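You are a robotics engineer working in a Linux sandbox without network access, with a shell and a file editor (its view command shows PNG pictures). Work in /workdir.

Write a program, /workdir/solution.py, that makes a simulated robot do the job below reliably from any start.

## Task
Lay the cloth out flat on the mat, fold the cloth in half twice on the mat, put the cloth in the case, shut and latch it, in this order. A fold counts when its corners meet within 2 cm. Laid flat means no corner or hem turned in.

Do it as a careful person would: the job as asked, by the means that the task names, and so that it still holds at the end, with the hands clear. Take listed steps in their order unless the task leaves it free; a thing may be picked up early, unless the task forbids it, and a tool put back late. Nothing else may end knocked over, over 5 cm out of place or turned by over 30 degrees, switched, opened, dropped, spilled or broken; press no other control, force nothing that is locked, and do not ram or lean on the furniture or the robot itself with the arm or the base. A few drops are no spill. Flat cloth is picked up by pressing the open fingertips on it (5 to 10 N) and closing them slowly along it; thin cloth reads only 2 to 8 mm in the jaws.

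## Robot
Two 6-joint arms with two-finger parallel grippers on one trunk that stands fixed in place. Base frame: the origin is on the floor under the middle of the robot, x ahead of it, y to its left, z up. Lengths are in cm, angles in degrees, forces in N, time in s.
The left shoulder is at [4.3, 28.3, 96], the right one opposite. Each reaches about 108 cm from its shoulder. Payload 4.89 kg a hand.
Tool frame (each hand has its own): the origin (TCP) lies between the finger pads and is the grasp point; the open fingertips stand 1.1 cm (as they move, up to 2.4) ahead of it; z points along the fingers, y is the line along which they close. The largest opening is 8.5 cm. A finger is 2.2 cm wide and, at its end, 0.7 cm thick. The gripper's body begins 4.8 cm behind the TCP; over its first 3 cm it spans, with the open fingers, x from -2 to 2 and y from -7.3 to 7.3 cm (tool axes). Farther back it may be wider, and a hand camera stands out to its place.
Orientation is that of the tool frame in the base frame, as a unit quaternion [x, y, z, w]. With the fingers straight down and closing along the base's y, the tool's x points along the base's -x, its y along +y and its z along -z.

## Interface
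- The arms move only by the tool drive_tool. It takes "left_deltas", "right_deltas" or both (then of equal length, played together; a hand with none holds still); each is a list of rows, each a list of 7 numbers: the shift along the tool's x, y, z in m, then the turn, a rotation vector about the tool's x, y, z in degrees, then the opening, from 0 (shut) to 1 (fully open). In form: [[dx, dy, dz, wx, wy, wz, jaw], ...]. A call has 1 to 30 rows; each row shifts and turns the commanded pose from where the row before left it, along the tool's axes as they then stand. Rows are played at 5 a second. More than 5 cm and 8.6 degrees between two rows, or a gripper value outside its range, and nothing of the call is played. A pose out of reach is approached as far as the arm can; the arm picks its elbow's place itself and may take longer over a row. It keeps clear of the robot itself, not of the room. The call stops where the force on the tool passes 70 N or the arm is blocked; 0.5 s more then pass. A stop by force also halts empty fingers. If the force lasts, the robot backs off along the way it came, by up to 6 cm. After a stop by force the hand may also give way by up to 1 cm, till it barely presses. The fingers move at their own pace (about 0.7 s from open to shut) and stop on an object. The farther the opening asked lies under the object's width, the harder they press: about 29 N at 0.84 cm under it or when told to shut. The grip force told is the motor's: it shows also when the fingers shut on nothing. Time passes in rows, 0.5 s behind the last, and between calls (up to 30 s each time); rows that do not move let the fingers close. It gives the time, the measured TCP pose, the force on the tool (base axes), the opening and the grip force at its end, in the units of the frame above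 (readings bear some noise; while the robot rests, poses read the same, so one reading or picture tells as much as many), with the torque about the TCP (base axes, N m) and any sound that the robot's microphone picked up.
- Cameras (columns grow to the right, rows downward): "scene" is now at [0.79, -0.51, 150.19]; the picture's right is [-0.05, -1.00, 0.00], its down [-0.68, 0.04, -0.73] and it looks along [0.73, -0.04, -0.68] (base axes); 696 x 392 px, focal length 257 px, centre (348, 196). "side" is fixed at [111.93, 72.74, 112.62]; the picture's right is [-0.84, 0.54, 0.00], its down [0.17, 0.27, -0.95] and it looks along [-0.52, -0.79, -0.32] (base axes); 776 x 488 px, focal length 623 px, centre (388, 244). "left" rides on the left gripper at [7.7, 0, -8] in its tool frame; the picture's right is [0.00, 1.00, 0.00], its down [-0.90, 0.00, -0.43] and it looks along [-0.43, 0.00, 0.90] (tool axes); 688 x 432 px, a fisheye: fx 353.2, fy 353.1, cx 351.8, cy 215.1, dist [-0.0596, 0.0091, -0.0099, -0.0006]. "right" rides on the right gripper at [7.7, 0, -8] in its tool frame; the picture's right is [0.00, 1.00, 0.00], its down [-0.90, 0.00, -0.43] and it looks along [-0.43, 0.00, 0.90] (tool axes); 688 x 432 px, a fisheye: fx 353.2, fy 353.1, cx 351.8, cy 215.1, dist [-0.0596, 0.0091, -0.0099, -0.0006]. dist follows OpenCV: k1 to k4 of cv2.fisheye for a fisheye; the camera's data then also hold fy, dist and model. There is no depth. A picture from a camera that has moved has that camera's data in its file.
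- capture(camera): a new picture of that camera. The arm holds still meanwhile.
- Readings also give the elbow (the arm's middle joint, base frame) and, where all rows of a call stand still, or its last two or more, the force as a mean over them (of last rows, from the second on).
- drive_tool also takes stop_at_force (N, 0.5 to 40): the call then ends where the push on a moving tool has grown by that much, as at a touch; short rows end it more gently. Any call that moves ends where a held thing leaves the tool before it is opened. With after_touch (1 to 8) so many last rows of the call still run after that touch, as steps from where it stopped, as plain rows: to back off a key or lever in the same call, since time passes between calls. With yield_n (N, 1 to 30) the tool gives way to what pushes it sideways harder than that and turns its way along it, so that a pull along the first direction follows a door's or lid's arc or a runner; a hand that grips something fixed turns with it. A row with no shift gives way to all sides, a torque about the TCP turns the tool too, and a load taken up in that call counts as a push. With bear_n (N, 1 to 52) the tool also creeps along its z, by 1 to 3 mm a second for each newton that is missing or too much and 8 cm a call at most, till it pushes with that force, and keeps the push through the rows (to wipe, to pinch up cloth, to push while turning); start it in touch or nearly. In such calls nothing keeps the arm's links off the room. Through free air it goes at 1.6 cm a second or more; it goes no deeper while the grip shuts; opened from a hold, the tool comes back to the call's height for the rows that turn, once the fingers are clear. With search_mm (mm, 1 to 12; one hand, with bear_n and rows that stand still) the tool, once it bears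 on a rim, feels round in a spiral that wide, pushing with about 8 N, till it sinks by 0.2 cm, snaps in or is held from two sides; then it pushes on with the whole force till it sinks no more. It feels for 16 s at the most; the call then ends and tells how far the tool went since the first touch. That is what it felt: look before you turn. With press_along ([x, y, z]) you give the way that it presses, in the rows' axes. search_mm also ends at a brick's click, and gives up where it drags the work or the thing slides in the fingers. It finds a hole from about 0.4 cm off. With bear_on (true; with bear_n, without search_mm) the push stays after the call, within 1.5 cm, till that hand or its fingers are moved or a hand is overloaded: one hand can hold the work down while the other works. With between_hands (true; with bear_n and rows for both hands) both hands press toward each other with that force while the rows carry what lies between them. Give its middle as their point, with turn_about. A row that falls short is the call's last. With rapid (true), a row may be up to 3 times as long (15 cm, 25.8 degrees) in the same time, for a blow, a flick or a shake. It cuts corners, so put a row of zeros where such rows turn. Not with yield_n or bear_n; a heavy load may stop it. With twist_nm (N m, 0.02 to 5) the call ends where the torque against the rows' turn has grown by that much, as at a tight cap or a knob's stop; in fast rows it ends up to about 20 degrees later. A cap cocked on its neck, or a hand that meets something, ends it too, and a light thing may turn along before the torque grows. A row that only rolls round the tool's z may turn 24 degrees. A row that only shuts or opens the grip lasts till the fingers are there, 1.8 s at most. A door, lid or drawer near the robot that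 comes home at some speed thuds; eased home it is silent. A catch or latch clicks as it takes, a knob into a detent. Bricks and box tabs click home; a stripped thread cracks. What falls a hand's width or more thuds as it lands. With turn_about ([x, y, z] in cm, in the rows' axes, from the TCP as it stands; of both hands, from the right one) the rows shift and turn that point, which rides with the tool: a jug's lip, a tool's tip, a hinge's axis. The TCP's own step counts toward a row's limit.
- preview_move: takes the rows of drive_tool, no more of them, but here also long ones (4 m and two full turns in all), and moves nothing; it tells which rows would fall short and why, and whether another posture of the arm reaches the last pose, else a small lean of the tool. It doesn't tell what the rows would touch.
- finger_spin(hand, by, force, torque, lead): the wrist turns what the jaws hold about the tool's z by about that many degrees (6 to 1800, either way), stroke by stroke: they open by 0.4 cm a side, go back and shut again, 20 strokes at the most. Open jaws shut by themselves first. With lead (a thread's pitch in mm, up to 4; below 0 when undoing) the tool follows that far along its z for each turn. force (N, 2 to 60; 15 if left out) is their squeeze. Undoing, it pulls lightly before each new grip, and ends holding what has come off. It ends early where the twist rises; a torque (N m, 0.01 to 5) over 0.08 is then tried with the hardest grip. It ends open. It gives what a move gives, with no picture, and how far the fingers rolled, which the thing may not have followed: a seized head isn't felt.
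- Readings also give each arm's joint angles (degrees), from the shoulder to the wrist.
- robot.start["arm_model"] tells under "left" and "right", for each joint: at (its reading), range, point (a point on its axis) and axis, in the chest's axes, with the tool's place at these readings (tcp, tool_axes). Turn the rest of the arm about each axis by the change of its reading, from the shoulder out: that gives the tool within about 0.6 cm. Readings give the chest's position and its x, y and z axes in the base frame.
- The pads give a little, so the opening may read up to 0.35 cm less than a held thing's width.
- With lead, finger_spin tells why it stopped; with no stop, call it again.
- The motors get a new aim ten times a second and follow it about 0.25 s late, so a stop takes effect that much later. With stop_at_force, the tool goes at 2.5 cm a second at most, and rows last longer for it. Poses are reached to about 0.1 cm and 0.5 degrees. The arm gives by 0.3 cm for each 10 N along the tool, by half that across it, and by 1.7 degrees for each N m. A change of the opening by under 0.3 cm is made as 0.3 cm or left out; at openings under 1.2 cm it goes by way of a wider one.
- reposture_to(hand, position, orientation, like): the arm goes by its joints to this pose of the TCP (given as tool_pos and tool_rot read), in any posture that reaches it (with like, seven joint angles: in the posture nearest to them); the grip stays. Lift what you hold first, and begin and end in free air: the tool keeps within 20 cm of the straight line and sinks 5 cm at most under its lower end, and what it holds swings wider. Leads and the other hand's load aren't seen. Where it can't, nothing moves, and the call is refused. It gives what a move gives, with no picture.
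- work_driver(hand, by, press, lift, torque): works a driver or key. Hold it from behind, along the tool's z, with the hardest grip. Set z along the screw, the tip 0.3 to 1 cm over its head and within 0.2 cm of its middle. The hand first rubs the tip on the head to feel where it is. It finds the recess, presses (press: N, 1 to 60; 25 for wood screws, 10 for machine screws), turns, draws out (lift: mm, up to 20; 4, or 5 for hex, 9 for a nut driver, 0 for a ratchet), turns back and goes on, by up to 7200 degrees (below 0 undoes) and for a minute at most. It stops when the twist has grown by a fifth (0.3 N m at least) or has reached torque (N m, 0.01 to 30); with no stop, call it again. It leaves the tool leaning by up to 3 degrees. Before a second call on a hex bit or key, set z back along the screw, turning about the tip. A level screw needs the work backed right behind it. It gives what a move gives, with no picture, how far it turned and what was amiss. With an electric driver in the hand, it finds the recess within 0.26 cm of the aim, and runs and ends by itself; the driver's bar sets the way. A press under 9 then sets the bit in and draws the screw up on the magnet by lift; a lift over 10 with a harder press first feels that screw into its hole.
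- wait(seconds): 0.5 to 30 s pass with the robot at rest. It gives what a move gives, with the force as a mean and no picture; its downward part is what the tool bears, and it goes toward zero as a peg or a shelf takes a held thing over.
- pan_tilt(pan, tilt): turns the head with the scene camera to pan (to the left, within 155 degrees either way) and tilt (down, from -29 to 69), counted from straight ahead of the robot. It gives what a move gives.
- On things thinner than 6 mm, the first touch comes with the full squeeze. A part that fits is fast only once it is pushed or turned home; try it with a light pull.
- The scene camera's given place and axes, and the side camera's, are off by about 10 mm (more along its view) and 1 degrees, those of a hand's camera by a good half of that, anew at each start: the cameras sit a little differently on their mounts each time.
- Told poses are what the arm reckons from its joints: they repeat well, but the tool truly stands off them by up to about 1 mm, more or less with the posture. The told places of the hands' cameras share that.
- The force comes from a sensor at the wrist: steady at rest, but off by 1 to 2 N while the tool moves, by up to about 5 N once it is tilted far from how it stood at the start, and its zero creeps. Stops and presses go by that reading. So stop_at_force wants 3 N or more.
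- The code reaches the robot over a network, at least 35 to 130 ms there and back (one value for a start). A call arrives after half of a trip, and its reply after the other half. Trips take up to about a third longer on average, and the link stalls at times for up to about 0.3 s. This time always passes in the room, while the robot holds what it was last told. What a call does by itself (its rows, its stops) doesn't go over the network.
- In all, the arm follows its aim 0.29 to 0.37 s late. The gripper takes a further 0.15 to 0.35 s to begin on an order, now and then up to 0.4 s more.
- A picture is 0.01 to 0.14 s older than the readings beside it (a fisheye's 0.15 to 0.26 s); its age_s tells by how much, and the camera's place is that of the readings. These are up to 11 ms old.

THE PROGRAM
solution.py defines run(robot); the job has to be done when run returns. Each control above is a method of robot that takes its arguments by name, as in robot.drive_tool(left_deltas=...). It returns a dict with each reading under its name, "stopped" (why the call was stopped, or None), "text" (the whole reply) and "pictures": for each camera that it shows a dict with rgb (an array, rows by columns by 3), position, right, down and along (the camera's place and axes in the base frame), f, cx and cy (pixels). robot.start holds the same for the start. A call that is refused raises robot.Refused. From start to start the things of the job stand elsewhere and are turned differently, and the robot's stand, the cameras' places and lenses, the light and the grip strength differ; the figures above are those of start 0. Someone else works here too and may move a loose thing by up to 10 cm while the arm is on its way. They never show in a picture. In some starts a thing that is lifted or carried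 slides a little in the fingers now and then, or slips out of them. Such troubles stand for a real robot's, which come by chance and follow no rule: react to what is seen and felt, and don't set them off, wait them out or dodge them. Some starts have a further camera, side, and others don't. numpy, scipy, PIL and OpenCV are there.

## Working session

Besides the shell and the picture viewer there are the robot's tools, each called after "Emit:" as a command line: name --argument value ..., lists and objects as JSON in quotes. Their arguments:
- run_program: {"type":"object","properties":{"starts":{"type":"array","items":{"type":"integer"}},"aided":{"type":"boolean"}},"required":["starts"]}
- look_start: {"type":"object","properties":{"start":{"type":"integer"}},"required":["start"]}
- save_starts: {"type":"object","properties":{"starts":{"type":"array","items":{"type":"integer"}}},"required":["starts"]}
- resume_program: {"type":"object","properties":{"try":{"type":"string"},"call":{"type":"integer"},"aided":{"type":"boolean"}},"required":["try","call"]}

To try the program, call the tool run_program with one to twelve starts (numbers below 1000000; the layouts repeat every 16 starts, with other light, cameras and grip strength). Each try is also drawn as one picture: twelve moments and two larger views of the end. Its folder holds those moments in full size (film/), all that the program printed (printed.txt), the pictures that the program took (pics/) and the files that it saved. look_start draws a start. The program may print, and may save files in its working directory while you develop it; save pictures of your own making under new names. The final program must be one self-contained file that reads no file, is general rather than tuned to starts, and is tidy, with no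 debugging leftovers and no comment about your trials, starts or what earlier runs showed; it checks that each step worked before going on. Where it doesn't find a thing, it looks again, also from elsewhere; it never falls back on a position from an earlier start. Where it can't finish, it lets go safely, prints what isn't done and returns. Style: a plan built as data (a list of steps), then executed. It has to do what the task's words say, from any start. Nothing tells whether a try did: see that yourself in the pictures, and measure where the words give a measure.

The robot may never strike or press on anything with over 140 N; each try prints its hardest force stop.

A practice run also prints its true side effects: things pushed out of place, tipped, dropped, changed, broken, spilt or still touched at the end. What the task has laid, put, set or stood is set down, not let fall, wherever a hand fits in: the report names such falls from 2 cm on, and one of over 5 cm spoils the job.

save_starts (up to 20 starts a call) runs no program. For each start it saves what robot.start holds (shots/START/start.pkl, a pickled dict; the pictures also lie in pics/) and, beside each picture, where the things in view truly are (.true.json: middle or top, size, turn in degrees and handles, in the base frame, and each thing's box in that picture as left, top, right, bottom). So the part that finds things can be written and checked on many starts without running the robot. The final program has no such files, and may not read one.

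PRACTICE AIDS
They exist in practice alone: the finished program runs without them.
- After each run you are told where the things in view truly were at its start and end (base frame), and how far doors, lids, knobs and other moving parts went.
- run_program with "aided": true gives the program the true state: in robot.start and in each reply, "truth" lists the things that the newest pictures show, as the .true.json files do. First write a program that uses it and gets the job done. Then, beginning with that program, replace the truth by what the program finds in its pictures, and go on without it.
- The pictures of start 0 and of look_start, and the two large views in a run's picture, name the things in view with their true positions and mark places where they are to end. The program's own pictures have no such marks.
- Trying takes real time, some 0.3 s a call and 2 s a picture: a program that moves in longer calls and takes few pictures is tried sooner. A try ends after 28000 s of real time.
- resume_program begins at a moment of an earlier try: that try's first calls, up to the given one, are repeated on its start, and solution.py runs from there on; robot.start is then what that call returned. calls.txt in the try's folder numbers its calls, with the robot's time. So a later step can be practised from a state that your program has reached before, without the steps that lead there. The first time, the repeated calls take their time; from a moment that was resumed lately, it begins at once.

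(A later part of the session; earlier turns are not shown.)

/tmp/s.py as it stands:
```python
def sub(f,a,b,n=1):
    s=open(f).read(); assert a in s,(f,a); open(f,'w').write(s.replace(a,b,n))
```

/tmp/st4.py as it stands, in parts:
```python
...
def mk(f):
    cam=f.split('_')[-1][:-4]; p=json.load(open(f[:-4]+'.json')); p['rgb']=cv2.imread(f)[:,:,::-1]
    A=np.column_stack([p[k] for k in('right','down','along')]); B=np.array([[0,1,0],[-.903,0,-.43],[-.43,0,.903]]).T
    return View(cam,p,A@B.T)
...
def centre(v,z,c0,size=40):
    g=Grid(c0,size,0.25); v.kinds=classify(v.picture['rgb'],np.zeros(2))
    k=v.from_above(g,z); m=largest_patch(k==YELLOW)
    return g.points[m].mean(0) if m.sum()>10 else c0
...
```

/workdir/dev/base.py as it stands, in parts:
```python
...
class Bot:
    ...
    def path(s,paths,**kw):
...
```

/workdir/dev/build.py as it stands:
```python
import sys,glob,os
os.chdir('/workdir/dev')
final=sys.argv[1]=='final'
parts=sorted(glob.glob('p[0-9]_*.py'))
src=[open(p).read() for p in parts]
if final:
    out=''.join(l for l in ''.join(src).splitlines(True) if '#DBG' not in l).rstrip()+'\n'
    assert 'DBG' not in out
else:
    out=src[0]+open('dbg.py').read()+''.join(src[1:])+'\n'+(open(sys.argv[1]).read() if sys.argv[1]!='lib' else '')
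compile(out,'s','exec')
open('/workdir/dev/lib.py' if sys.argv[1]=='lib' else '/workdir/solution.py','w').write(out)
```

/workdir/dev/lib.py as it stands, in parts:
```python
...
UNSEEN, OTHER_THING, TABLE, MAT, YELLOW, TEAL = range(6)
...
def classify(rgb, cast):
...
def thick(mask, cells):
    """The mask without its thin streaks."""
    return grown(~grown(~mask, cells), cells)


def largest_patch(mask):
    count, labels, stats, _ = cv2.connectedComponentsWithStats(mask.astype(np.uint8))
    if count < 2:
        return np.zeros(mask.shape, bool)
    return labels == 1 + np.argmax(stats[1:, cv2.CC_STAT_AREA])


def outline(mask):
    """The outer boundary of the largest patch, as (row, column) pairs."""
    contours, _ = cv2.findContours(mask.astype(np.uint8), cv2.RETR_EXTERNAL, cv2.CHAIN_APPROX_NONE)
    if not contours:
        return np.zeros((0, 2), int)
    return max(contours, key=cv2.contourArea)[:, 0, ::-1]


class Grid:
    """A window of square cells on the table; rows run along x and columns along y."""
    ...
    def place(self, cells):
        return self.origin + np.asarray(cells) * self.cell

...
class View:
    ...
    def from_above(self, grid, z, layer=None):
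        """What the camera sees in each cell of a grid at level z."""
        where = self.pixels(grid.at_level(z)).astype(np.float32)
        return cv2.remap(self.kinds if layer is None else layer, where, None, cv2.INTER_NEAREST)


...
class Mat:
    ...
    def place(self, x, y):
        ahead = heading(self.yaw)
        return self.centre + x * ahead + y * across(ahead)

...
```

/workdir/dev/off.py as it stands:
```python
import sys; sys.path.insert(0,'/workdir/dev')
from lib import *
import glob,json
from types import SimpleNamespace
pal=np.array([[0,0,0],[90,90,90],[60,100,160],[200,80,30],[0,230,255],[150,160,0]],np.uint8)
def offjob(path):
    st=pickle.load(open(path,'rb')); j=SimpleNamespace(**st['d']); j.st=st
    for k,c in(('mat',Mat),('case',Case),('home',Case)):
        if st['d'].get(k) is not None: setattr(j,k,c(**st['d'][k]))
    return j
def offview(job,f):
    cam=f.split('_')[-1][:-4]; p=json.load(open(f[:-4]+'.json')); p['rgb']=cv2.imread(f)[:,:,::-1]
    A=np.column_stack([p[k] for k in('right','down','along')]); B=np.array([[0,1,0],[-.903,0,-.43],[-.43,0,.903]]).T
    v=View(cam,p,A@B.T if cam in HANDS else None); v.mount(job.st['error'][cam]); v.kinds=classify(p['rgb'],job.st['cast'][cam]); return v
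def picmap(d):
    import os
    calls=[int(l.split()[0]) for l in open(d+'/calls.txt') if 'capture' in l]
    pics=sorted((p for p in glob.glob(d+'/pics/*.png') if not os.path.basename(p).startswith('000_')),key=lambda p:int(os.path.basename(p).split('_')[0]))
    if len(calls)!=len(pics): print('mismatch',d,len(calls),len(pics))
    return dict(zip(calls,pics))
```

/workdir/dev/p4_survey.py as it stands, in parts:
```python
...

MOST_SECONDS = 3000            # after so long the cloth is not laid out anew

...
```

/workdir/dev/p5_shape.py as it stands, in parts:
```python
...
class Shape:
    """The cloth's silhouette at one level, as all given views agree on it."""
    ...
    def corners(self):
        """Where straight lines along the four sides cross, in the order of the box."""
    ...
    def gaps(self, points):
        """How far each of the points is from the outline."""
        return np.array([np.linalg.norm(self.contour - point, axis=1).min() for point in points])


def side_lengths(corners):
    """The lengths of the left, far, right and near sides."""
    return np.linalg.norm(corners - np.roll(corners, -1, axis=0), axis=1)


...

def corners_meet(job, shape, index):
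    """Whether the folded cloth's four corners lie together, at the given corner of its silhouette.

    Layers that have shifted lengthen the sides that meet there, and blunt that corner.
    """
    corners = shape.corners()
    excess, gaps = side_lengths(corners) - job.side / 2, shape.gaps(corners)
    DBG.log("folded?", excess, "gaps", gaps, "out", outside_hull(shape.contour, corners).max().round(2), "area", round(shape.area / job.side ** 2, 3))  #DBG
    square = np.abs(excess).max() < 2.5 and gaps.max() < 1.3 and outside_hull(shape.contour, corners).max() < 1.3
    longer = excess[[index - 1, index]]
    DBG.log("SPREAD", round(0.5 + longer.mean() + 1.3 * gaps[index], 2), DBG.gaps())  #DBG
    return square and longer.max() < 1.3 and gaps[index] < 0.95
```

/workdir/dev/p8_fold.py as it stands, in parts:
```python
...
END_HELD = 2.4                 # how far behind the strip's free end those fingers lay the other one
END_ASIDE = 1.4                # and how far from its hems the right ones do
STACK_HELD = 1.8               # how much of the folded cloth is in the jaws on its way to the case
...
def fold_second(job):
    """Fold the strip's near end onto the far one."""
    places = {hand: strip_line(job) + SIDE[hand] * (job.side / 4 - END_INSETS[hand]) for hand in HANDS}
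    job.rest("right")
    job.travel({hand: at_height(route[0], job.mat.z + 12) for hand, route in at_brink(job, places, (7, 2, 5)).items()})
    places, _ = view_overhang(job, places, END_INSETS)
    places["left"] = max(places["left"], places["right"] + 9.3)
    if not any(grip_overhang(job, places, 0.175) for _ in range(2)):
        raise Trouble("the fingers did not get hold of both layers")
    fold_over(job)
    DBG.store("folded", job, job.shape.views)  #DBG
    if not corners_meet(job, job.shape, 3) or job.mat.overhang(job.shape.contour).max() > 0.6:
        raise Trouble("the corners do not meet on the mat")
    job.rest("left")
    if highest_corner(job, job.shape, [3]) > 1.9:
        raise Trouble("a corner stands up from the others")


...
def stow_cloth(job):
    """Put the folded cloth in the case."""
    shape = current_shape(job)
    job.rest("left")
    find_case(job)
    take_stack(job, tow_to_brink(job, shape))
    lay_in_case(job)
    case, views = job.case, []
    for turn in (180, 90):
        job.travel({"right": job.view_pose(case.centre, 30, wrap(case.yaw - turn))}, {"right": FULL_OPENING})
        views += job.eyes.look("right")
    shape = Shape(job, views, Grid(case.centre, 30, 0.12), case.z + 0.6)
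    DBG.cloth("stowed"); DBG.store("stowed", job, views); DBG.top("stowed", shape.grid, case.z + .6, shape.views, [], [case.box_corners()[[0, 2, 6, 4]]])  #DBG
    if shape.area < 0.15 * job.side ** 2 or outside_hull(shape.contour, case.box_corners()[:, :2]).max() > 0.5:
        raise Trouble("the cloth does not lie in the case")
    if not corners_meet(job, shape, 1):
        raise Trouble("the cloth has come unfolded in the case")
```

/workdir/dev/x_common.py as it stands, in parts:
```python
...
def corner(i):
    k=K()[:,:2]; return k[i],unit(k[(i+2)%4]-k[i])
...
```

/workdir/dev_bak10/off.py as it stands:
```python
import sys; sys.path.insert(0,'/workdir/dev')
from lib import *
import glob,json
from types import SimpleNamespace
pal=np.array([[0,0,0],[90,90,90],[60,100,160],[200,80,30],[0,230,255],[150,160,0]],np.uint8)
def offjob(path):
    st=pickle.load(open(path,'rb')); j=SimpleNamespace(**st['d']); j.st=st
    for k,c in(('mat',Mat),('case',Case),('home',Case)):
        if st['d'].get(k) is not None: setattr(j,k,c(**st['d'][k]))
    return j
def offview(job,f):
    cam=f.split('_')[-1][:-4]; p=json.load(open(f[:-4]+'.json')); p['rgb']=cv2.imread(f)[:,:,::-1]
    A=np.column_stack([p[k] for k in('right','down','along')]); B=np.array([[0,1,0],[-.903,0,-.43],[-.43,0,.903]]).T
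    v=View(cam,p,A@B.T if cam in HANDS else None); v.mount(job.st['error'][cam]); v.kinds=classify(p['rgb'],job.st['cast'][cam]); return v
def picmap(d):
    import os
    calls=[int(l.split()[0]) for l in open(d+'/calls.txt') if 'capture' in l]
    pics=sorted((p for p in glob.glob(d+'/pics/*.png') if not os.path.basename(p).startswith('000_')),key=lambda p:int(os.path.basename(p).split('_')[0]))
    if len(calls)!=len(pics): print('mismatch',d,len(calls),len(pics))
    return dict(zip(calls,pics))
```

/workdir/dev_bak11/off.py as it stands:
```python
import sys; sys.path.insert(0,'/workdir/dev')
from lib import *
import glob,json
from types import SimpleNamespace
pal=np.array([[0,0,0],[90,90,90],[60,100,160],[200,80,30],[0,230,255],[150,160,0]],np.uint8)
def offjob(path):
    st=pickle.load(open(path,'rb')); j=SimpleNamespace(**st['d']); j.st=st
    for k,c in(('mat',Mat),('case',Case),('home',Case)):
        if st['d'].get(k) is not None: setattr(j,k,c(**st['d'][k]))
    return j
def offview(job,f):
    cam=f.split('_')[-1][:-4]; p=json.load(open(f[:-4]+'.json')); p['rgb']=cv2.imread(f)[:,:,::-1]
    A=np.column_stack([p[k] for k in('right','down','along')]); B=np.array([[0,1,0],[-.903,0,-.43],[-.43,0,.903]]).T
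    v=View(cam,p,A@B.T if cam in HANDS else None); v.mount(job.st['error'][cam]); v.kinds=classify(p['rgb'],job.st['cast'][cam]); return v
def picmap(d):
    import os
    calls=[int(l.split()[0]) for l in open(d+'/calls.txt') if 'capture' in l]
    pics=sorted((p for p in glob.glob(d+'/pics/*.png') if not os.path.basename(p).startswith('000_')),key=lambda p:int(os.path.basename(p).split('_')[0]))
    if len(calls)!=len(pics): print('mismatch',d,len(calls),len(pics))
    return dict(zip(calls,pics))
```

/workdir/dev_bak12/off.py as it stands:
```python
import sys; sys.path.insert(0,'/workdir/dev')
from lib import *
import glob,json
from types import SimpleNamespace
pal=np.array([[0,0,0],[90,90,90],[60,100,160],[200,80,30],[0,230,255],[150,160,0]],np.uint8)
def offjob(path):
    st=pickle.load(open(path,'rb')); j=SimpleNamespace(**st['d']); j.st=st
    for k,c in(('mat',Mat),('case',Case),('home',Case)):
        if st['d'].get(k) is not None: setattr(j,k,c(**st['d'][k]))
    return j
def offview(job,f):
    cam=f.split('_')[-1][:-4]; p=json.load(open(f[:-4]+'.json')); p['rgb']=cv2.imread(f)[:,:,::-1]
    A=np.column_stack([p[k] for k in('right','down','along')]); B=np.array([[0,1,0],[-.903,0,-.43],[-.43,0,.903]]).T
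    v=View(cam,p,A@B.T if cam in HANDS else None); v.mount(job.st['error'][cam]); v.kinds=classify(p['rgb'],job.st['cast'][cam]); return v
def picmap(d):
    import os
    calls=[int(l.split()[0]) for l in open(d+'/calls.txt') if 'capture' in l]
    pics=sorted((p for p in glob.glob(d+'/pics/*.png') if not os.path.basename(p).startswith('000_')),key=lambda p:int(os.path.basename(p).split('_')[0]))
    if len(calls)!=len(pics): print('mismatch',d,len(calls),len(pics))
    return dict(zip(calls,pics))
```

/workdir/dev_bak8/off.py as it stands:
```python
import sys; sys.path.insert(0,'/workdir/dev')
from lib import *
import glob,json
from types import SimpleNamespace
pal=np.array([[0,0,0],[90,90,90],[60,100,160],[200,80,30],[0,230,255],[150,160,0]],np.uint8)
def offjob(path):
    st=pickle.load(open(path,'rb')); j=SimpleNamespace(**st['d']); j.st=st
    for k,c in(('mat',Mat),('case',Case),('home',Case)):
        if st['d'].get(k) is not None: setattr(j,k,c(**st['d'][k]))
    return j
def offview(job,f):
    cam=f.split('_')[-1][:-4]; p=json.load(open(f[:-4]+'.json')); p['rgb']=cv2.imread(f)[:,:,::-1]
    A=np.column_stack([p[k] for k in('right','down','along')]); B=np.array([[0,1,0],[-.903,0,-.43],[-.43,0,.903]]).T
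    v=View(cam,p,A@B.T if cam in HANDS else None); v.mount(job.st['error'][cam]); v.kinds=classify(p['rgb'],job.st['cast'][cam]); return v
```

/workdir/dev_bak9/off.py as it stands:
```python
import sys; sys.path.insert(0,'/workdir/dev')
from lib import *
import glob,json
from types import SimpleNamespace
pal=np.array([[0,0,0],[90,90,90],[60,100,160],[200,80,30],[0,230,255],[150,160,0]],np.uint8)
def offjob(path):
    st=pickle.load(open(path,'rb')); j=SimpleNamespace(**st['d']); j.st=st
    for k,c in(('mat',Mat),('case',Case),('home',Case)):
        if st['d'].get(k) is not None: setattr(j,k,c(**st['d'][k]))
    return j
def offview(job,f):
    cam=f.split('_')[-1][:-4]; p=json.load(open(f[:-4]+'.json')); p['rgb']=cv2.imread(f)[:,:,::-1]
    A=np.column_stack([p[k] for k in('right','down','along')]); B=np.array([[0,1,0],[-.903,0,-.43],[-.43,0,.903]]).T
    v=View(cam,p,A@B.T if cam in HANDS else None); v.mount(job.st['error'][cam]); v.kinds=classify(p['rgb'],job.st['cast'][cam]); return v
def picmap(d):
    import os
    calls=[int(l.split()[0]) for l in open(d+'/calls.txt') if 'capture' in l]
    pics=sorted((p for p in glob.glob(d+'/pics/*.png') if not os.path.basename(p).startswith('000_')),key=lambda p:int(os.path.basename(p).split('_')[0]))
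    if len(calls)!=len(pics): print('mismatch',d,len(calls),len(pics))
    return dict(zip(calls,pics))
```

```bash
cd /workdir; cat > /tmp/st5.py <<'EOF'
import sys,re,glob,os,json,cv2,numpy as np
sys.path.insert(0,'/workdir/dev')
from off import picmap
d='/workdir/runs/108_start'+sys.argv[1]
pm=picmap(d); T={}
for l in open(d+'/calls.txt'):
    m=re.match(r'\s*(\d+)\s+.*?([\d.]+) s',l)
    if m: T[int(m[1])]=float(m[2])
cells=[]
for c,p in pm.items():
    if float(sys.argv[2])<T[c]<float(sys.argv[3]):
        im=cv2.resize(cv2.imread(p),(344,216),interpolation=cv2.INTER_AREA)
        cv2.putText(im,'%d %.0fs %s'%(c,T[c],p.split('_')[-1][:-4]),(4,14),0,0.5,(0,0,255),1); cells.append(im)
while len(cells)%6: cells.append(cells[0]*0)
cv2.imwrite('/tmp/m.png',np.vstack([np.hstack(cells[i:i+6]) for i in range(0,len(cells),6)]))
EOF
python3 /tmp/st5.py 208 590 900; awk '$2>586 && $2<900' runs/108_start208/calls.txt | cut -c1-150 | tr '\n' ';' | cut -c1-6000
```

```text
271 586.4 s wait;272 586.5 s capture;273 589.1 s drive_tool;274 590.2 s pan_tilt;275 591.3 s wait;276 591.3 s capture;277 594.1 s drive_tool;278 595.2 s wait;279 595.3 s capture;280 597.3 s drive_tool;281 598.4 s wait;282 598.4 s capture;283 603.5 s drive_tool;284 605.3 s drive_tool;285 607.6 s drive_tool;286 616.0 s drive_tool;287 617.2 s drive_tool;288 624.0 s drive_tool;289 625.3 s drive_tool;290 626.7 s drive_tool;291 628.6 s drive_tool;292 630.8 s drive_tool;293 635.0 s drive_tool;294 636.1 s wait;295 636.1 s capture;296 636.2 s capture;297 640.0 s drive_tool;298 646.1 s drive_tool;299 647.2 s wait;300 647.3 s capture;301 649.1 s drive_tool;302 651.5 s drive_tool;303 655.4 s drive_tool;304 656.6 s drive_tool;305 660.8 s drive_tool;306 661.9 s wait;307 667.4 s drive_tool;308 671.0 s drive_tool;309 672.1 s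 wait;310 672.1 s capture;311 674.1 s drive_tool;312 675.2 s wait;313 675.3 s capture;314 677.0 s drive_tool;315 679.0 s drive_tool;316 683.1 s drive_tool;317 688.3 s drive_tool;318 689.4 s wait;319 689.5 s capture;320 691.3 s drive_tool;321 693.7 s drive_tool;322 698.8 s drive_tool;323 700.0 s drive_tool;324 701.0 s drive_tool;325 704.5 s drive_tool;326 705.7 s drive_tool;327 708.2 s drive_tool;328 709.3 s wait;329 709.4 s capture;330 711.2 s drive_tool;331 713.6 s drive_tool;332 717.1 s drive_tool;333 718.3 s drive_tool;334 719.3 s drive_tool;335 722.6 s drive_tool;336 723.8 s drive_tool;337 726.4 s drive_tool;338 727.4 s wait;339 727.5 s capture;340 729.3 s drive_tool;341 731.7 s drive_tool;342 743.0 s drive_tool;343 744.2 s drive_tool;344 747.7 s drive_tool;345 751.5 s drive_tool;346 756.2 s drive_tool;347 757.3 s pan_tilt;348 758.4 s wait;349 758.5 s capture;350 762.3 s drive_tool;351 763.4 s wait;352 763.4 s capture;353 763.5 s capture;354 767.4 s drive_tool;355 772.2 s drive_tool;356 773.3 s wait;357 773.3 s capture;358 775.2 s drive_tool;359 777.5 s drive_tool;360 782.5 s drive_tool;361 783.7 s drive_tool;362 787.3 s drive_tool;363 791.2 s drive_tool;364 796.0 s drive_tool;365 797.1 s pan_tilt;366 798.1 s wait;367 798.2 s capture;368 802.2 s drive_tool;369 803.3 s wait;370 803.4 s capture;371 803.5 s capture;372 807.6 s drive_tool;373 812.8 s drive_tool;374 813.9 s wait;375 813.9 s capture;376 815.8 s drive_tool;377 818.1 s drive_tool;378 823.6 s drive_tool;379 824.8 s drive_tool;380 825.7 s drive_tool;381 833.7 s drive_tool;382 834.9 s drive_tool;383 837.4 s drive_tool;384 838.5 s wait;385 838.6 s capture;386 840.4 s drive_tool;387 842.8 s drive_tool;388 846.5 s drive_tool;389 847.7 s drive_tool;390 851.4 s drive_tool;391 856.2 s drive_tool;392 857.3 s pan_tilt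;393 858.3 s wait;394 858.4 s capture;395 862.6 s drive_tool;396 864.0 s wait;397 864.0 s capture;398 864.2 s capture;399 868.5 s drive_tool;400 872.2 s drive_tool;401 873.3 s wait;402 873.3 s capture;403 875.2 s drive_tool;404 877.5 s drive_tool;405 882.3 s drive_tool;406 883.5 s drive_tool;407 886.1 s drive_tool;408 890.1 s drive_tool;409 894.9 s drive_tool;410 895.9 s pan_tilt;411 897.0 s wait;412 897.1 s capture;
```

View /tmp/m.png

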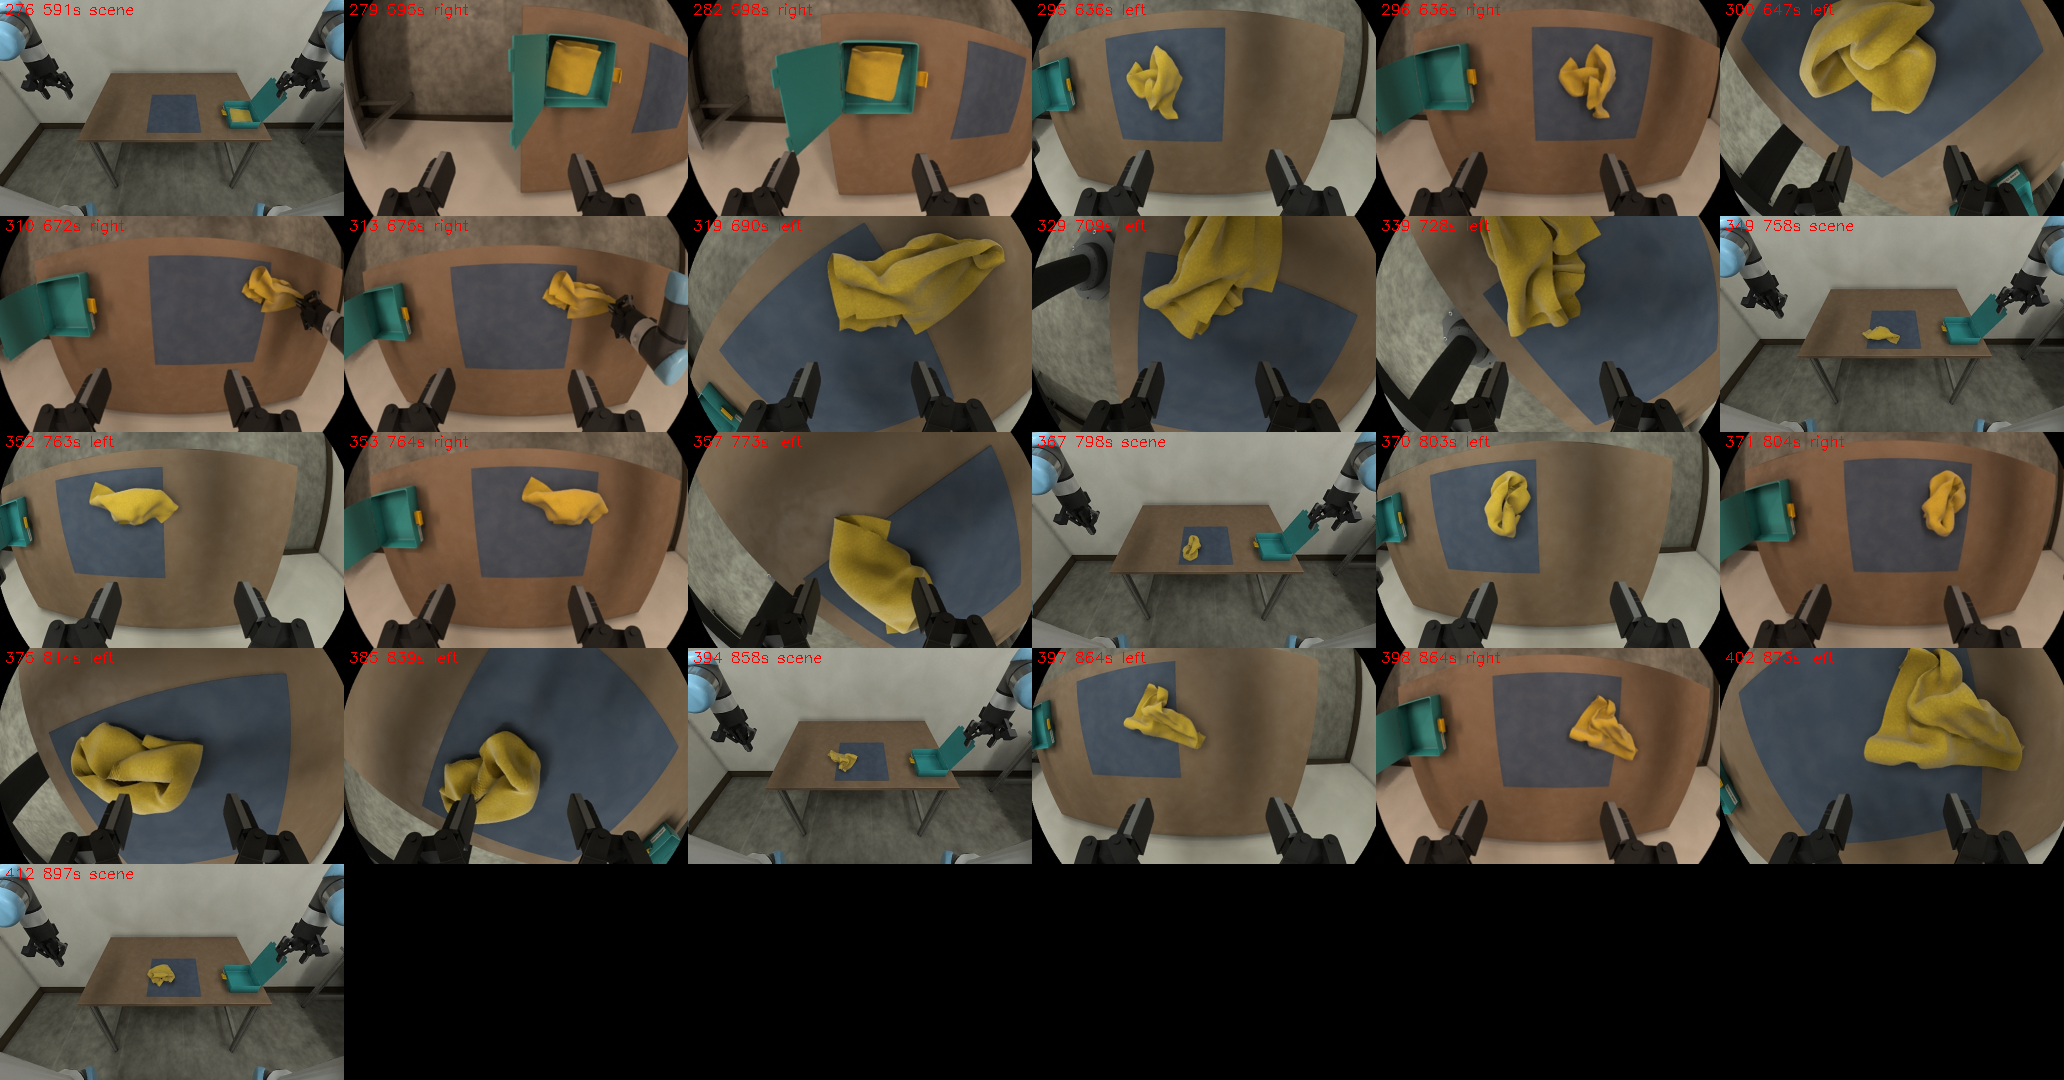

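View /workdir/runs/108_start208/film.png

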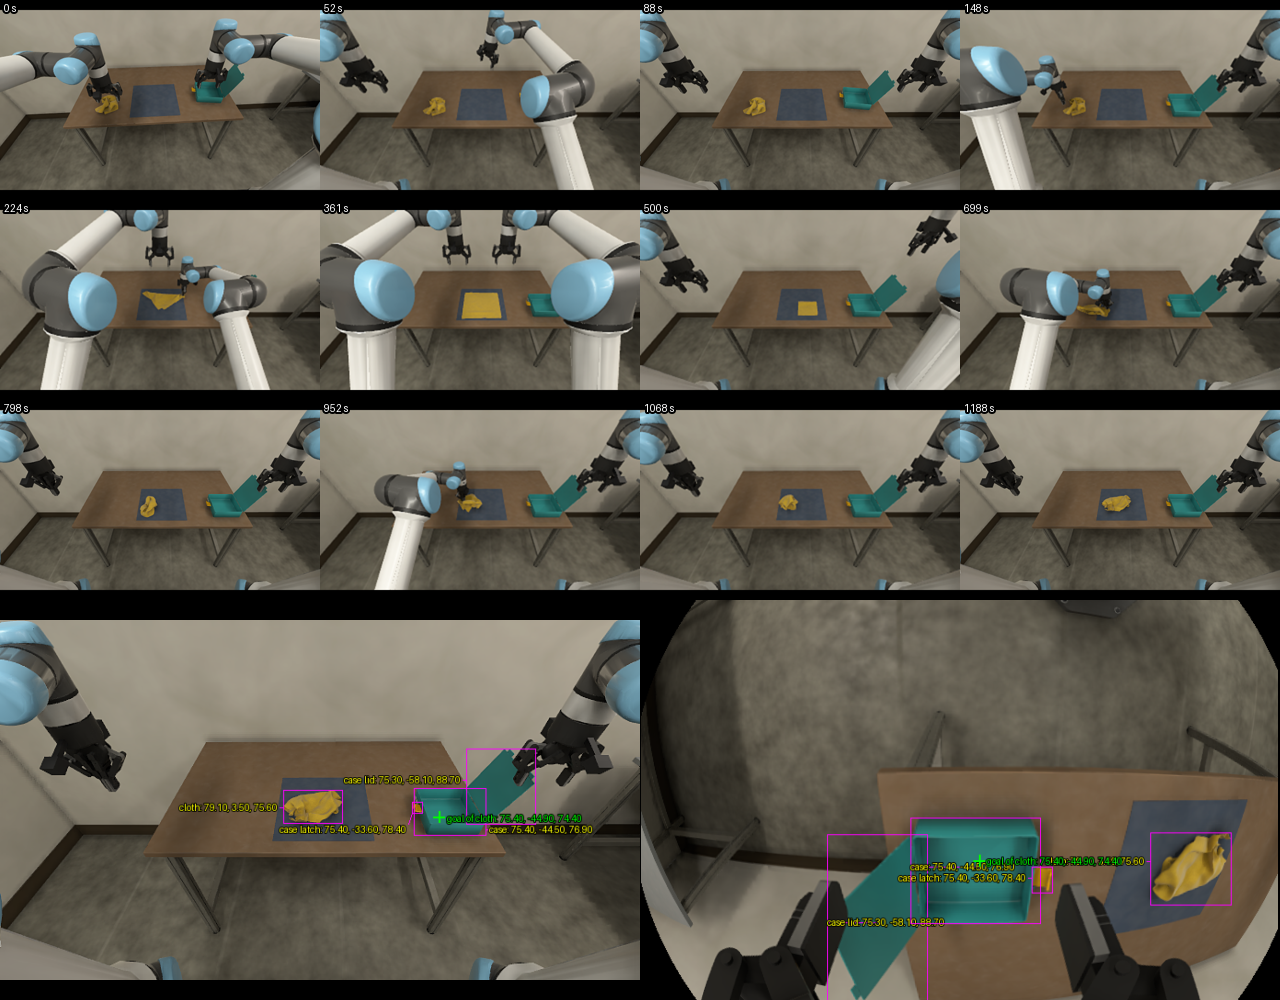

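```bash
cd /workdir; for f in runs/*/log.txt; do n=$(grep -c "TROUBLE.*\(slipped\|passed its limit\)" $f); [ $n -ge 3 ] && echo $f $n; done; f=runs/105_start128/log.txt; n=$(grep -n "TROUBLE" $f | head -3); echo "$n" | cut -c1-150; L=$(grep -n "come unfolded" $f | head -1 | cut -d: -f1); sed -n "$L,+70p" $f | grep -v "saved" | cut -c1-220
```

```text
runs/105_start128/log.txt 8
runs/105_start133/log.txt 8
372:[288 584s] TROUBLE the cloth has come unfolded in the case
418:[322 662s] TROUBLE the cloth slipped out of the fingers
456:[350 722s] TROUBLE the cloth slipped out of the fingers
[288 584s] TROUBLE the cloth has come unfolded in the case
[289 588s]   drive  l [ 49.9  47.  109.1   0.1   0.1  -0.1] w8.52 F[1.  0.5 0.4] | r [ 50.1 -47.  109.1  -0.2   0.    0.2] w8.52 F[ 1.9 -0.7  0.8]  
[289 588s] STEP lay the cloth out flat
[292 588s]   view scene 59
[293 593s]   drive  l [ 49.9  47.  109.1   0.1   0.1  -0.1] w8.52 F[1.2 0.3 0.4] | r [ 76.9 -59.6 110.1   0.3   0.1  -0.2] w8.52 F[0.7 0.2 1.3]  
[295 593s]   view right 60
[296 597s]   drive  l [ 49.9  47.  109.1   0.1   0.1  -0.1] w8.52 F[0.9 0.3 0.6] | r [ 74.8 -47.8 110.3  -0.1  -0.2   0. ] w8.52 F[ 1.7 -0.5  0.9]  
[298 597s]   view right 61
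[298 597s] TRUE cloth look [[82.7, -39.5, 74.6], [82.7, -39.7, 74.5], [83.7, -40.1, 75.0], [83.4, -39.3, 74.6]] top 76.3 d01,12,23,30,02,13=[0.2 1.2 0.9 0.7 1.2 0.8] open 0.28
[298 597s] area 203
[298 597s] flat? [15.15 13.8  14.24 13.46] [19.79 20.28] gaps [0.57 0.6  0.29 0.49] hem 0.42 over 35.6
[298 597s] CHOOSE [] 0.27 False 0
[299 603s]   drive  l [ 49.9  47.  109.1   0.1   0.1  -0.1] w8.52 F[0.8 0.1 0.2] | r [ 76.3 -45.3  83.8 -90.2  -0.2   0.1] w4.36 F[2.1 0.  1.4]  
[300 605s]   drive  l [ 49.9  47.  109.1   0.1   0.1  -0.1] w8.52 F[0.7 0.3 0.2] | r [ 76.3 -45.2  74.5 -90.1   0.3   0.2] w4.36 F[ 1.5 -0.4  1.3]  
[301 607s]   drive {'bear_n': 10, 'bear_on': True} l [ 49.9  47.  109.1   0.1   0.1  -0.1] w8.52 F[0.9 0.2 0.4] | r [ 76.3 -45.2  74.3 -90.    0.4   0.1] w4.36 F[ 0.7 -0.1  8.3]  
[301 607s]   landed [(np.float64(0.48), [0.09, 0.23, 0.02])]
[302 612s]   drive {'bear_n': 10, 'bear_on': True} l [ 49.9  47.  109.1   0.1   0.1  -0.1] w8.52 F[1.  0.4 0.5] | r [ 76.3 -45.3  74.5 -90.4   0.    0. ] w0.20 F[ 0.3  0.2 10. ]  
[303 613s]   drive  l [ 49.9  47.  109.1   0.1   0.1  -0.1] w8.52 F[1.  0.5 0.3] | r [ 76.2 -45.2  75.6 -90.4   0.    0. ] w0.20 F[ 1.2 -0.2  1. ]  
[303 613s] GRIP [('right', 0, 4.3, array([ 76.2, -45.2]), 0.2, True)]
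[304 620s]   drive  l [ 49.9  47.  109.1   0.1   0.1  -0.1] w8.52 F[0.8 0.2 0.2] | r [ 82.    0.1  84.4 -90.4   0.    0. ] w0.20 F[ 1.9 -0.4  1.1]  
[305 621s]   drive  l [ 49.9  47.  109.1   0.1   0.1  -0.1] w8.52 F[1.2 0.4 0.5] | r [ 85.2  -0.   78.1 -90.4  -0.2   0. ] w0.20 F[ 1.7 -0.6  0.9]  
[306 623s]   drive  l [ 49.9  47.  109.1   0.1   0.1  -0.1] w8.52 F[0.9 0.2 0.6] | r [ 85.2   0.   78.1 -90.4   0.    0. ] w3.00 F[ 1.8 -0.5  1. ]  
[307 625s]   drive  l [ 49.9  47.  109.1   0.1   0.1  -0.1] w8.52 F[0.9 0.2 0.4] | r [ 85.2   0.   85.1 -90.4   0.6   0.6] w3.00 F[1.9 0.1 0.2]  
[308 627s]   drive  l [ 49.9  47.  109.1   0.1   0.1  -0.1] w8.52 F[0.8 0.2 0.5] | r [ 85.2   0.1 103.2 -90.4  10.6   5.6] w3.00 F[ 1.5 -0.1  0.7]  
[309 631s]   drive  l [ 73.1  12.9 110.    0.1  -0.1   0.2] w8.52 F[1.3 0.2 0.7] | r [ 73.  -13.  110.1  -0.3  -0.   -0.2] w8.52 F[ 1.2 -0.3  0.7]  
[311 631s]   view left 62
[312 631s]   view right 63
[312 631s] TRUE cloth look [[69.5, -3.7, 74.3], [75.0, -2.1, 74.3], [86.0, 5.5, 74.3], [77.2, 4.6, 74.3]] top 81.3 d01,12,23,30,02,13=[ 5.7 13.4  8.8 11.3 18.9  7.1] open 0.31
[312 631s] area 236
[312 631s] flat? [22.6  11.29 19.9  12.08] [27.16 20.86] gaps [1.5  2.36 2.33 0.7 ] hem 1.8 over -3.2
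[312 631s] CHOOSE ['fetched'] 0.32 False 0
[313 637s]   drive  l [ 73.1  12.9 110.    0.1  -0.1   0.1] w8.52 F[0.8 0.1 0.1] | r [ 50.1 -47.1 109.    0.3   0.2  -0.1] w8.52 F[ 1.3 -0.5  0.5]  
[314 642s]   drive  l [ 86.2   2.9  83.9 -96.3  -0.2   0. ] w7.00 F[0.5 0.5 0.8] | r [ 50.1 -47.1 109.    0.3   0.2  -0.2] w8.52 F[1.9 0.6 0.5]  
[316 642s]   view left 64
[316 642s] TURN 45
[317 645s]   drive  l [ 85.8   3.   74.6 -95.9   0.2  -0. ] w4.32 F[ 0.7 -1.   1.7] | r [ 50.1 -47.1 109.    0.3   0.2  -0.1] w8.52 F[1.8 0.5 0.6]  
[318 648s]   drive {'bear_n': 10, 'bear_on': True} l [ 85.9   3.   74.  -95.9   0.2   0.1] w4.36 F[-0.2  0.8  7. ] | r [ 50.1 -47.1 109.    0.3   0.2  -0.1] w8.52 F[1.8 0.4 0.4]  
[318 648s]   landed [(np.float64(0.19), [0.0, 0.24, 0.0])]
[319 656s]   drive {'bear_n': 10, 'bear_on': True} l [ 85.8   3.   74.3 -96.    0.5  -0.2] w0.24 F[ 1.5 -1.3 10. ] | r [ 50.1 -47.1 109.    0.3   0.2  -0.1] w8.52 F[2.  0.3 0.5]  
[320 657s]   drive  l [ 85.7   3.   75.3 -95.9  -0.   -0.3] w0.20 F[1.1 0.1 0.4] | r [ 50.1 -47.1 109.    0.3   0.2  -0.1] w8.52 F[2.  0.4 0.5]  
[320 657s] GRIP [('left', 0, 4.3, array([85.8,  3. ]), 0.2, True)]
[321 660s]   drive  l [ 85.8   2.9  96.2 -95.9   6.7  -3.5] w0.00 F[ 0.8 -0.1  0.1] | r [ 50.1 -47.1 109.    0.3   0.2  -0.1] w8.52 F[1.6 0.  0.7] stopped in row 8 (left hand): the held thing left the tool; the commanded
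[322 662s]   drive  l [ 74.1 -13.  111.2 -90.2  11.9  -9.2] w0.00 F[0.7 0.1 0.2] | r [ 50.1 -47.1 109.    0.3   0.2  -0.2] w8.52 F[1.5 0.2 0.2]  
[322 662s] TROUBLE the cloth slipped out of the fingers
[323 667s]   drive  l [ 49.7  46.9 108.9   0.2  -0.2  -0.3] w0.00 F[0.5 0.1 0.6] | r [ 50.1 -47.1 109.    0.3   0.2  -0.1] w8.52 F[ 1.5 -0.1  0.6]  
[323 667s] STEP lay the cloth out flat
[326 667s]   view scene 65
[327 674s]   drive  l [ 78.6  11.1 110.1   0.2  -0.1   0.2] w8.48 F[0.7 0.7 0.7] | r [ 80.5 -15.8 110.1  -0.2   0.1   0.1] w8.52 F[ 1.8 -0.1  0.3]  
[329 674s]   view left 66
[330 674s]   view right 67
[330 674s] TRUE cloth look [[69.7, -4.3, 74.3], [74.8, -3.1, 74.3], [84.4, 4.3, 74.3], [77.2, 4.6, 74.3]] top 81.4 d01,12,23,30,02,13=[ 5.2 12.1  7.2 11.6 17.   8.1] open 0.31
[330 674s] area 227
[330 674s] flat? [19.62 10.96 20.4  12.62] [26.02 19.97] gaps [1.32 0.78 1.22 1.06] hem 1.25 over -3.9
[330 674s] CHOOSE [] 0.31 False 0
[331 679s]   drive  l [ 78.6  11.1 110.1   0.2  -0.    0.1] w8.48 F[0.2 0.7 0.8] | r [ 50.  -47.1 109.3   0.3  -0.1  -0.1] w8.52 F[2.  0.4 0.4]  
[332 682s]   drive  l [79.6  1.9 83.9 10.6  0.1  0. ] w7.00 F[0.3 0.4 1.1] | r [ 50.1 -47.1 109.3   0.3  -0.2  -0.2] w8.52 F[1.6 0.1 0.2]  
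[334 682s]   view left 68
[334 682s] TURN 45
[335 685s]   drive  l [79.4  1.8 74.5 10.6 -0.   0.1] w4.28 F[1.6 0.4 1.7] | r [ 50.1 -47.1 109.3   0.3  -0.2  -0.2] w8.52 F[1.5 0.  0.2]  
[336 688s]   drive {'bear_n': 10, 'bear_on': True} l [79.4  1.8 74.1 10.6  0.2  0. ] w4.32 F[0.8 0.8 6.8] | r [ 50.  -47.1 109.3   0.3  -0.2  -0.2] w8.52 F[1.5 0.1 0.1]  
[336 688s]   landed [(np.float64(0.29), [-0.06, 0.09, 0.02])]
[337 691s]   drive {'bear_n': 10, 'bear_on': True} l [79.2  1.7 74.4 10.8 -0.6 -0.1] w0.68 F[-2.9  0.9  9.2] | r [ 50.  -47.1 109.3   0.3  -0.2  -0.2] w8.52 F[1.5 0.  0.2]  
[338 692s]   drive  l [79.2  1.8 75.5 10.7 -0.6 -0.1] w0.32 F[1.2 0.5 0.5] | r [ 50.1 -47.1 109.3   0.3  -0.2  -0.2] w8.52 F[1.5 0.1 0.1]  
[338 692s] GRIP [('left', 0, 4.3, array([79.3,  1.8]), 0.32, True)]
[339 694s]   drive  l [79.4  1.7 74.6 10.7  0.  -0.1] w0.32 F[0.5 0.3 0.9] | r [ 50.1 -47.1 109.3   0.3  -0.2  -0.2] w8.52 F[ 1.8  0.  -0.1]  
[340 697s]   drive {'bear_n': 8} l [79.3  1.7 74.1 10.7  0.2  0. ] w4.36 F[-0.2  0.1  7.4] | r [ 50.  -47.1 109.3   0.3  -0.2  -0.2] w8.52 F[1.5 0.1 0. ]  
```

```bash
cd /workdir; cat > /tmp/st6.py <<'EOF'
exec(open('/tmp/st4.py').read().split('rows=[]')[0])
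from types import SimpleNamespace
for d in sorted(glob.glob('/workdir/runs/108_start*')):
    pm=picmap(d); T={}
    for l in open(d+'/calls.txt'):
        m=re.match(r'\s*(\d+)\s+.*?([\d.]+) s',l)
        if m: T[int(m[1])]=float(m[2])
    def shape(v,c,z):
        v.kinds=classify(v.picture['rgb'],np.zeros(2))
        s=Shape.__new__(Shape); s.grid=Grid(c,40,0.08); s.mask=largest_patch(thick(v.from_above(s.grid,z)==YELLOW,3))
        s.contour=s.grid.place(outline(s.mask)); s.points=s.grid.points[s.mask]; return s
    for l in open(d+'/printed.txt'):
        if l.startswith('Not'): continue
        t=float(l.split()[0])
        if 'done: fold the cloth again' in l: t0=t
        if 'put the cloth in the case' in l:
            before=[c for c in pm if T[c]<=t0+0.6][-2]
            cs=[c for c in pm if t0+0.6<T[c]<=t+0.6]
            v0=mk(pm[before]); z=v0.position[2]-44
            a=shape(v0,centre(v0,z,v0.position[:2]+(8,8)),z+0.2)
            v=mk(pm[cs[-2]]); b=shape(v,centre(v,z,v.position[:2]+(0,-9),20),z+0.5)
            print(d[-3:],'OK ' if 'done' in l else 'REJ',int(t),'mat',np.round(side_lengths(a.corners())-13.5,1),'case',np.round(side_lengths(b.corners())-13.5,1),np.round(b.gaps(b.corners()),1))
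EOF
python3 /tmp/st6.py
```

```text
200 OK  574 mat [-0.4 -0.4 -0.3 -0.2] case [-0.3 -0.5 -0.2 -1.1] [0.1 0.5 0.2 0.2]
201 REJ 1623 mat [-0.8  0.1 -0.9 -0.5] case [ 3.2 -1.9  7.9 -3.7] [1.9 0.8 1.3 2. ]
201 REJ 2161 mat [-0.9 -0.6 -0.8 -0.5] case [ 0.4 -0.8 -0.7 -0.8] [0.3 0.7 0.3 0. ]
201 REJ 2649 mat [-0.9 -0.6 -0.8 -1. ] case [ 1.1 -0.9 -0.4 -1.4] [0.6 1.2 0.3 0.2]
202 REJ 1237 mat [-0.5 -0.5 -0.4 -0.5] case [ 1.1 -0.7 -0.5 -0.9] [0.5 0.7 0.2 0.1]
202 OK  1941 mat [-0.5 -0.7 -0.6 -0.2] case [-0.  -0.3 -0.7 -0.7] [0.4 0.6 0.1 0.1]
203 OK  635 mat [-0.8 -0.5 -0.5 -0.5] case [ 0.3 -1.2 -0.  -0.7] [0.4 0.5 0.4 0.2]
204 OK  1026 mat [-0.4 -0.4 -0.5 -0.3] case [ 0.  -0.2 -0.1 -0.3] [0.6 0.6 0.4 0.1]
205 REJ 1621 mat [-1.1  0.5  0.1 -1.2] case [ 0.8  0.   0.3 -1.2] [0.8 1.2 0.3 0.3]
205 REJ 2173 mat [-0.7 -0.  -0.4 -0.5] case [ 2.7 -0.8 -0.3 -0.8] [0.9 1.4 0.1 0.1]
205 OK  2782 mat [-0.5 -0.6 -0.6 -0.5] case [-0.2 -0.9 -0.3 -0.7] [0.4 0.6 0.3 0.1]
206 OK  543 mat [-0.2 -0.4 -0.5 -0. ] case [-0.4 -0.9 -0.2 -1. ] [0.2 0.4 0.3 0.2]
207 OK  1333 mat [-0.3  0.1  0.1  0.1] case [-0.1 -0.4  0.2 -0.6] [0.2 0.4 0.4 0.2]
208 REJ 586 mat [-0.2 -0.1 -0.4 -0.1] case [ 1.5 -0.5 -0.6 -0.3] [0.6 0.7 0.4 0.4]
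209 OK  866 mat [ 0.1 -0.2 -0.4  0.7] case [ 0.  -0.4 -0.1 -0.9] [0.5 0.4 0.3 0.1]
210 OK  973 mat [-0.8 -0.4 -0.7 -0.4] case [ 0.2 -0.8 -0.5 -0.8] [0.2 1.  0.2 0.1]
215 REJ 636 mat [-0.4 -0.2 -0.2  0.2] case [ 1.3 -0.2 -0.1 -0.4] [0.4 1.  0.2 0.2]
215 OK  2633 mat [-0.3  0.1 -0.4 -0.2] case [ 0.7 -0.5  0.2 -0.6] [0.4 0.6 0.3 0.1]
```

```bash
cd /workdir; cp -r dev dev_bak13; cat /tmp/s.py; cd dev; python3 - <<'EOF'
exec(open('/tmp/s.py').read())
sub('p8_fold.py','END_ASIDE = 1.4                # and how far from its hems the right ones do','END_ASIDE = 1.15               # and how far from its hems the right ones do; stowing shifts that half back')
sub('p5_shape.py','def corners_meet(job, shape, index):','def corners_meet(job, shape, index, most):')
sub('p5_shape.py','Layers that have shifted lengthen the sides that meet there, and blunt that corner.','Layers that have shifted blunt that corner and lengthen the sides that meet there, which may grow by the given most.')
sub('p5_shape.py','longer.max() < 1.3 and','longer.max() < most and')
sub('p8_fold.py','corners_meet(job, job.shape, 3)','corners_meet(job, job.shape, 3, 1.3)')
sub('p8_fold.py','corners_meet(job, shape, 1)','corners_meet(job, shape, 1, 1.6)')
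sub('p4_survey.py','MOST_SECONDS = 3000 ','MOST_SECONDS = 3400 ')
EOF
python3 build.py final; cd ..; diff final_v1.py solution.py; python3 -c "import solution; print('ok')"; python3 dev/lint.py 2>&1 | tail -5; awk 'length>125' solution.py | wc -l
```

```text
def sub(f,a,b,n=1):
    s=open(f).read(); assert a in s,(f,a); open(f,'w').write(s.replace(a,b,n))
651c651
< MOST_SECONDS = 3000            # after so long the cloth is not laid out anew
---
> MOST_SECONDS = 3400            # after so long the cloth is not laid out anew
954c954
< def corners_meet(job, shape, index):
---
> def corners_meet(job, shape, index, most):
957c957
<     Layers that have shifted lengthen the sides that meet there, and blunt that corner.
---
>     Layers that have shifted blunt that corner and lengthen the sides that meet there, which may grow by the given most.
963c963
<     return square and longer.max() < 1.3 and gaps[index] < 0.95
---
>     return square and longer.max() < most and gaps[index] < 0.95
1409c1409
< END_ASIDE = 1.4                # and how far from its hems the right ones do
---
> END_ASIDE = 1.15               # and how far from its hems the right ones do; stowing shifts that half back
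1535c1535
<     if not corners_meet(job, job.shape, 3) or job.mat.overhang(job.shape.contour).max() > 0.6:
---
>     if not corners_meet(job, job.shape, 3, 1.3) or job.mat.overhang(job.shape.contour).max() > 0.6:
1625c1625
<     if not corners_meet(job, shape, 1):
---
>     if not corners_meet(job, shape, 1, 1.6):
ok
unused local flip in carrying_route
unused globals set()
unused method Hands force
unused method Hands heard
long lines [1332, 1395, 1434, 1481, 1509, 1588, 1720]
2
```

```bash
cd /workdir; grep -n "def force\|def heard\|\.force(\|\.heard(\|DBG\|truth\|open(\|pickle" solution.py; cat dev/build.py; cat dev/lint.py; awk 'length>120 {print FNR": "$0}' solution.py; sed -n 1,40p solution.py; grep -n "force(\|heard(" dev/p*.py dev/dbg.py | cut -c1-140
```

```text
210:    def force(self, hand):
222:    def heard(self, sound):
import sys,glob,os
os.chdir('/workdir/dev')
final=sys.argv[1]=='final'
parts=sorted(glob.glob('p[0-9]_*.py'))
src=[open(p).read() for p in parts]
if final:
    out=''.join(l for l in ''.join(src).splitlines(True) if '#DBG' not in l).rstrip()+'\n'
    assert 'DBG' not in out
else:
    out=src[0]+open('dbg.py').read()+''.join(src[1:])+'\n'+(open(sys.argv[1]).read() if sys.argv[1]!='lib' else '')
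compile(out,'s','exec')
open('/workdir/dev/lib.py' if sys.argv[1]=='lib' else '/workdir/solution.py','w').write(out)
import ast,sys,builtins,symtable,re
src=open('/workdir/solution.py').read()
top=symtable.symtable(src,'s','exec'); defined={s.get_name() for s in top.get_symbols() if s.is_assigned() or s.is_imported() or s.is_namespace()}
used=set()
def walk(t):
    for s in t.get_symbols():
        if s.is_referenced() and (s.is_global() or t is top):
            used.add(s.get_name())
            if s.get_name() not in defined and not hasattr(builtins,s.get_name()): print('UNDEFINED',s.get_name(),'in',t.get_name())
        if t.get_type()=='function' and s.is_local() and not s.is_referenced() and not s.get_name().startswith(('_','.')) and not any(s.get_name() in [x.get_name() for x in c.get_symbols()] for c in t.get_children()): print('unused local',s.get_name(),'in',t.get_name())
    for c in t.get_children(): walk(c)
walk(top); print('unused globals',defined-used-{'run'})
tree=ast.parse(src)
for c in tree.body:
    if isinstance(c,ast.ClassDef) and c.name!='_Debug':
        for f in c.body:
            if isinstance(f,ast.FunctionDef) and not f.name.startswith('__') and not re.search(r'\.'+f.name+r'\b',src): print('unused method',c.name,f.name)
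print('long lines',[i+1 for i,l in enumerate(src.splitlines()) if len(l)>120 and 'DBG' not in l][:20] if 'DBG' not in src else '')
1332:         carry(job, {"right": pose(held, job.mat.z + 1.5, hands.pose("right")[3], (0, 22))})    # room for the other wrist
1395:             take_hem(job, shape, hem, HEM_INSET if distance(*hem) > job.side - 2 else min(4.0, (distance(*hem) - 16) / 2))
1434:     carry(job, {hand: [hem_pose(job, hand, middle + SIDE[hand] * span / 2 * along + back * inward, height, lean, span, inward)
1481:         steps = {hand: pose(job.mat.place(x, y) + SIDE[hand] * span / 2 * line, job.mat.z + height, job.mat.yaw + 90 + turn)
1509:     """Lift the strip by its crease, turn it end on with the better smoothed half below, and draw that end over the edge."""
1588:     carry(job, {"right": [pose(job.mat.place(job.brink + x, places["right"]), job.mat.z + height, job.mat.yaw + 90, lean * ahead)
1720:     """Poses with the jaws loosely round a front corner of the lid, from open to nearly shut, and the first one's opening.
"""Spread a cloth on the mat, fold it twice, put it in the case, shut and latch the case.

Lengths are in cm and angles in degrees, in the robot's base frame.  A hand's pose is the
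vector (x, y, z, yaw, lean_x, lean_y): the place of the shut fingertips, the way from the
hand camera to the fingers (they close across it), and how far the fingers lean from straight down.
"""
from dataclasses import dataclass, replace

import cv2
import numpy as np
from scipy.optimize import least_squares
from scipy.spatial.transform import Rotation

HANDS = ("left", "right")
SIDE = {"left": 1, "right": -1}
OTHER = {"left": "right", "right": "left"}
FULL_OPENING = 8.5
TIP = 2.5                      # shut fingertips ahead of the TCP
ROW_TIME = 0.2
TABLE_GUESS = 74.0             # only for the first look; the height is then felt


class Trouble(Exception):
    """A step did not come out as it should, and has to be tried again."""


# ---------------------------------------------------------------- geometry

def unit(vector):
    vector = np.asarray(vector, float)
    return vector / max(np.linalg.norm(vector), 1e-9)


def heading(angle):
    return np.array([np.cos(np.radians(angle)), np.sin(np.radians(angle))])


def bearing(vector):
    return float(np.degrees(np.arctan2(vector[1], vector[0])))

dev/p2_motion.py:23:    def force(self, hand):
dev/p2_motion.py:35:    def heard(self, sound):
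dev/p9_case.py:135:        DBG.log("lid sounds", hands.heard("thud"))  #DBG
dev/p9_case.py:173:    DBG.log("click", hands.heard("click"))  #DBG
dev/dbg.py:16:        s.log('  drive',opt or '',' | '.join('%s %s w%.2f F%s'%(k[0],np.round(h.pose(k),1),h.width(k),np.round(h.force(k),1)) 
```

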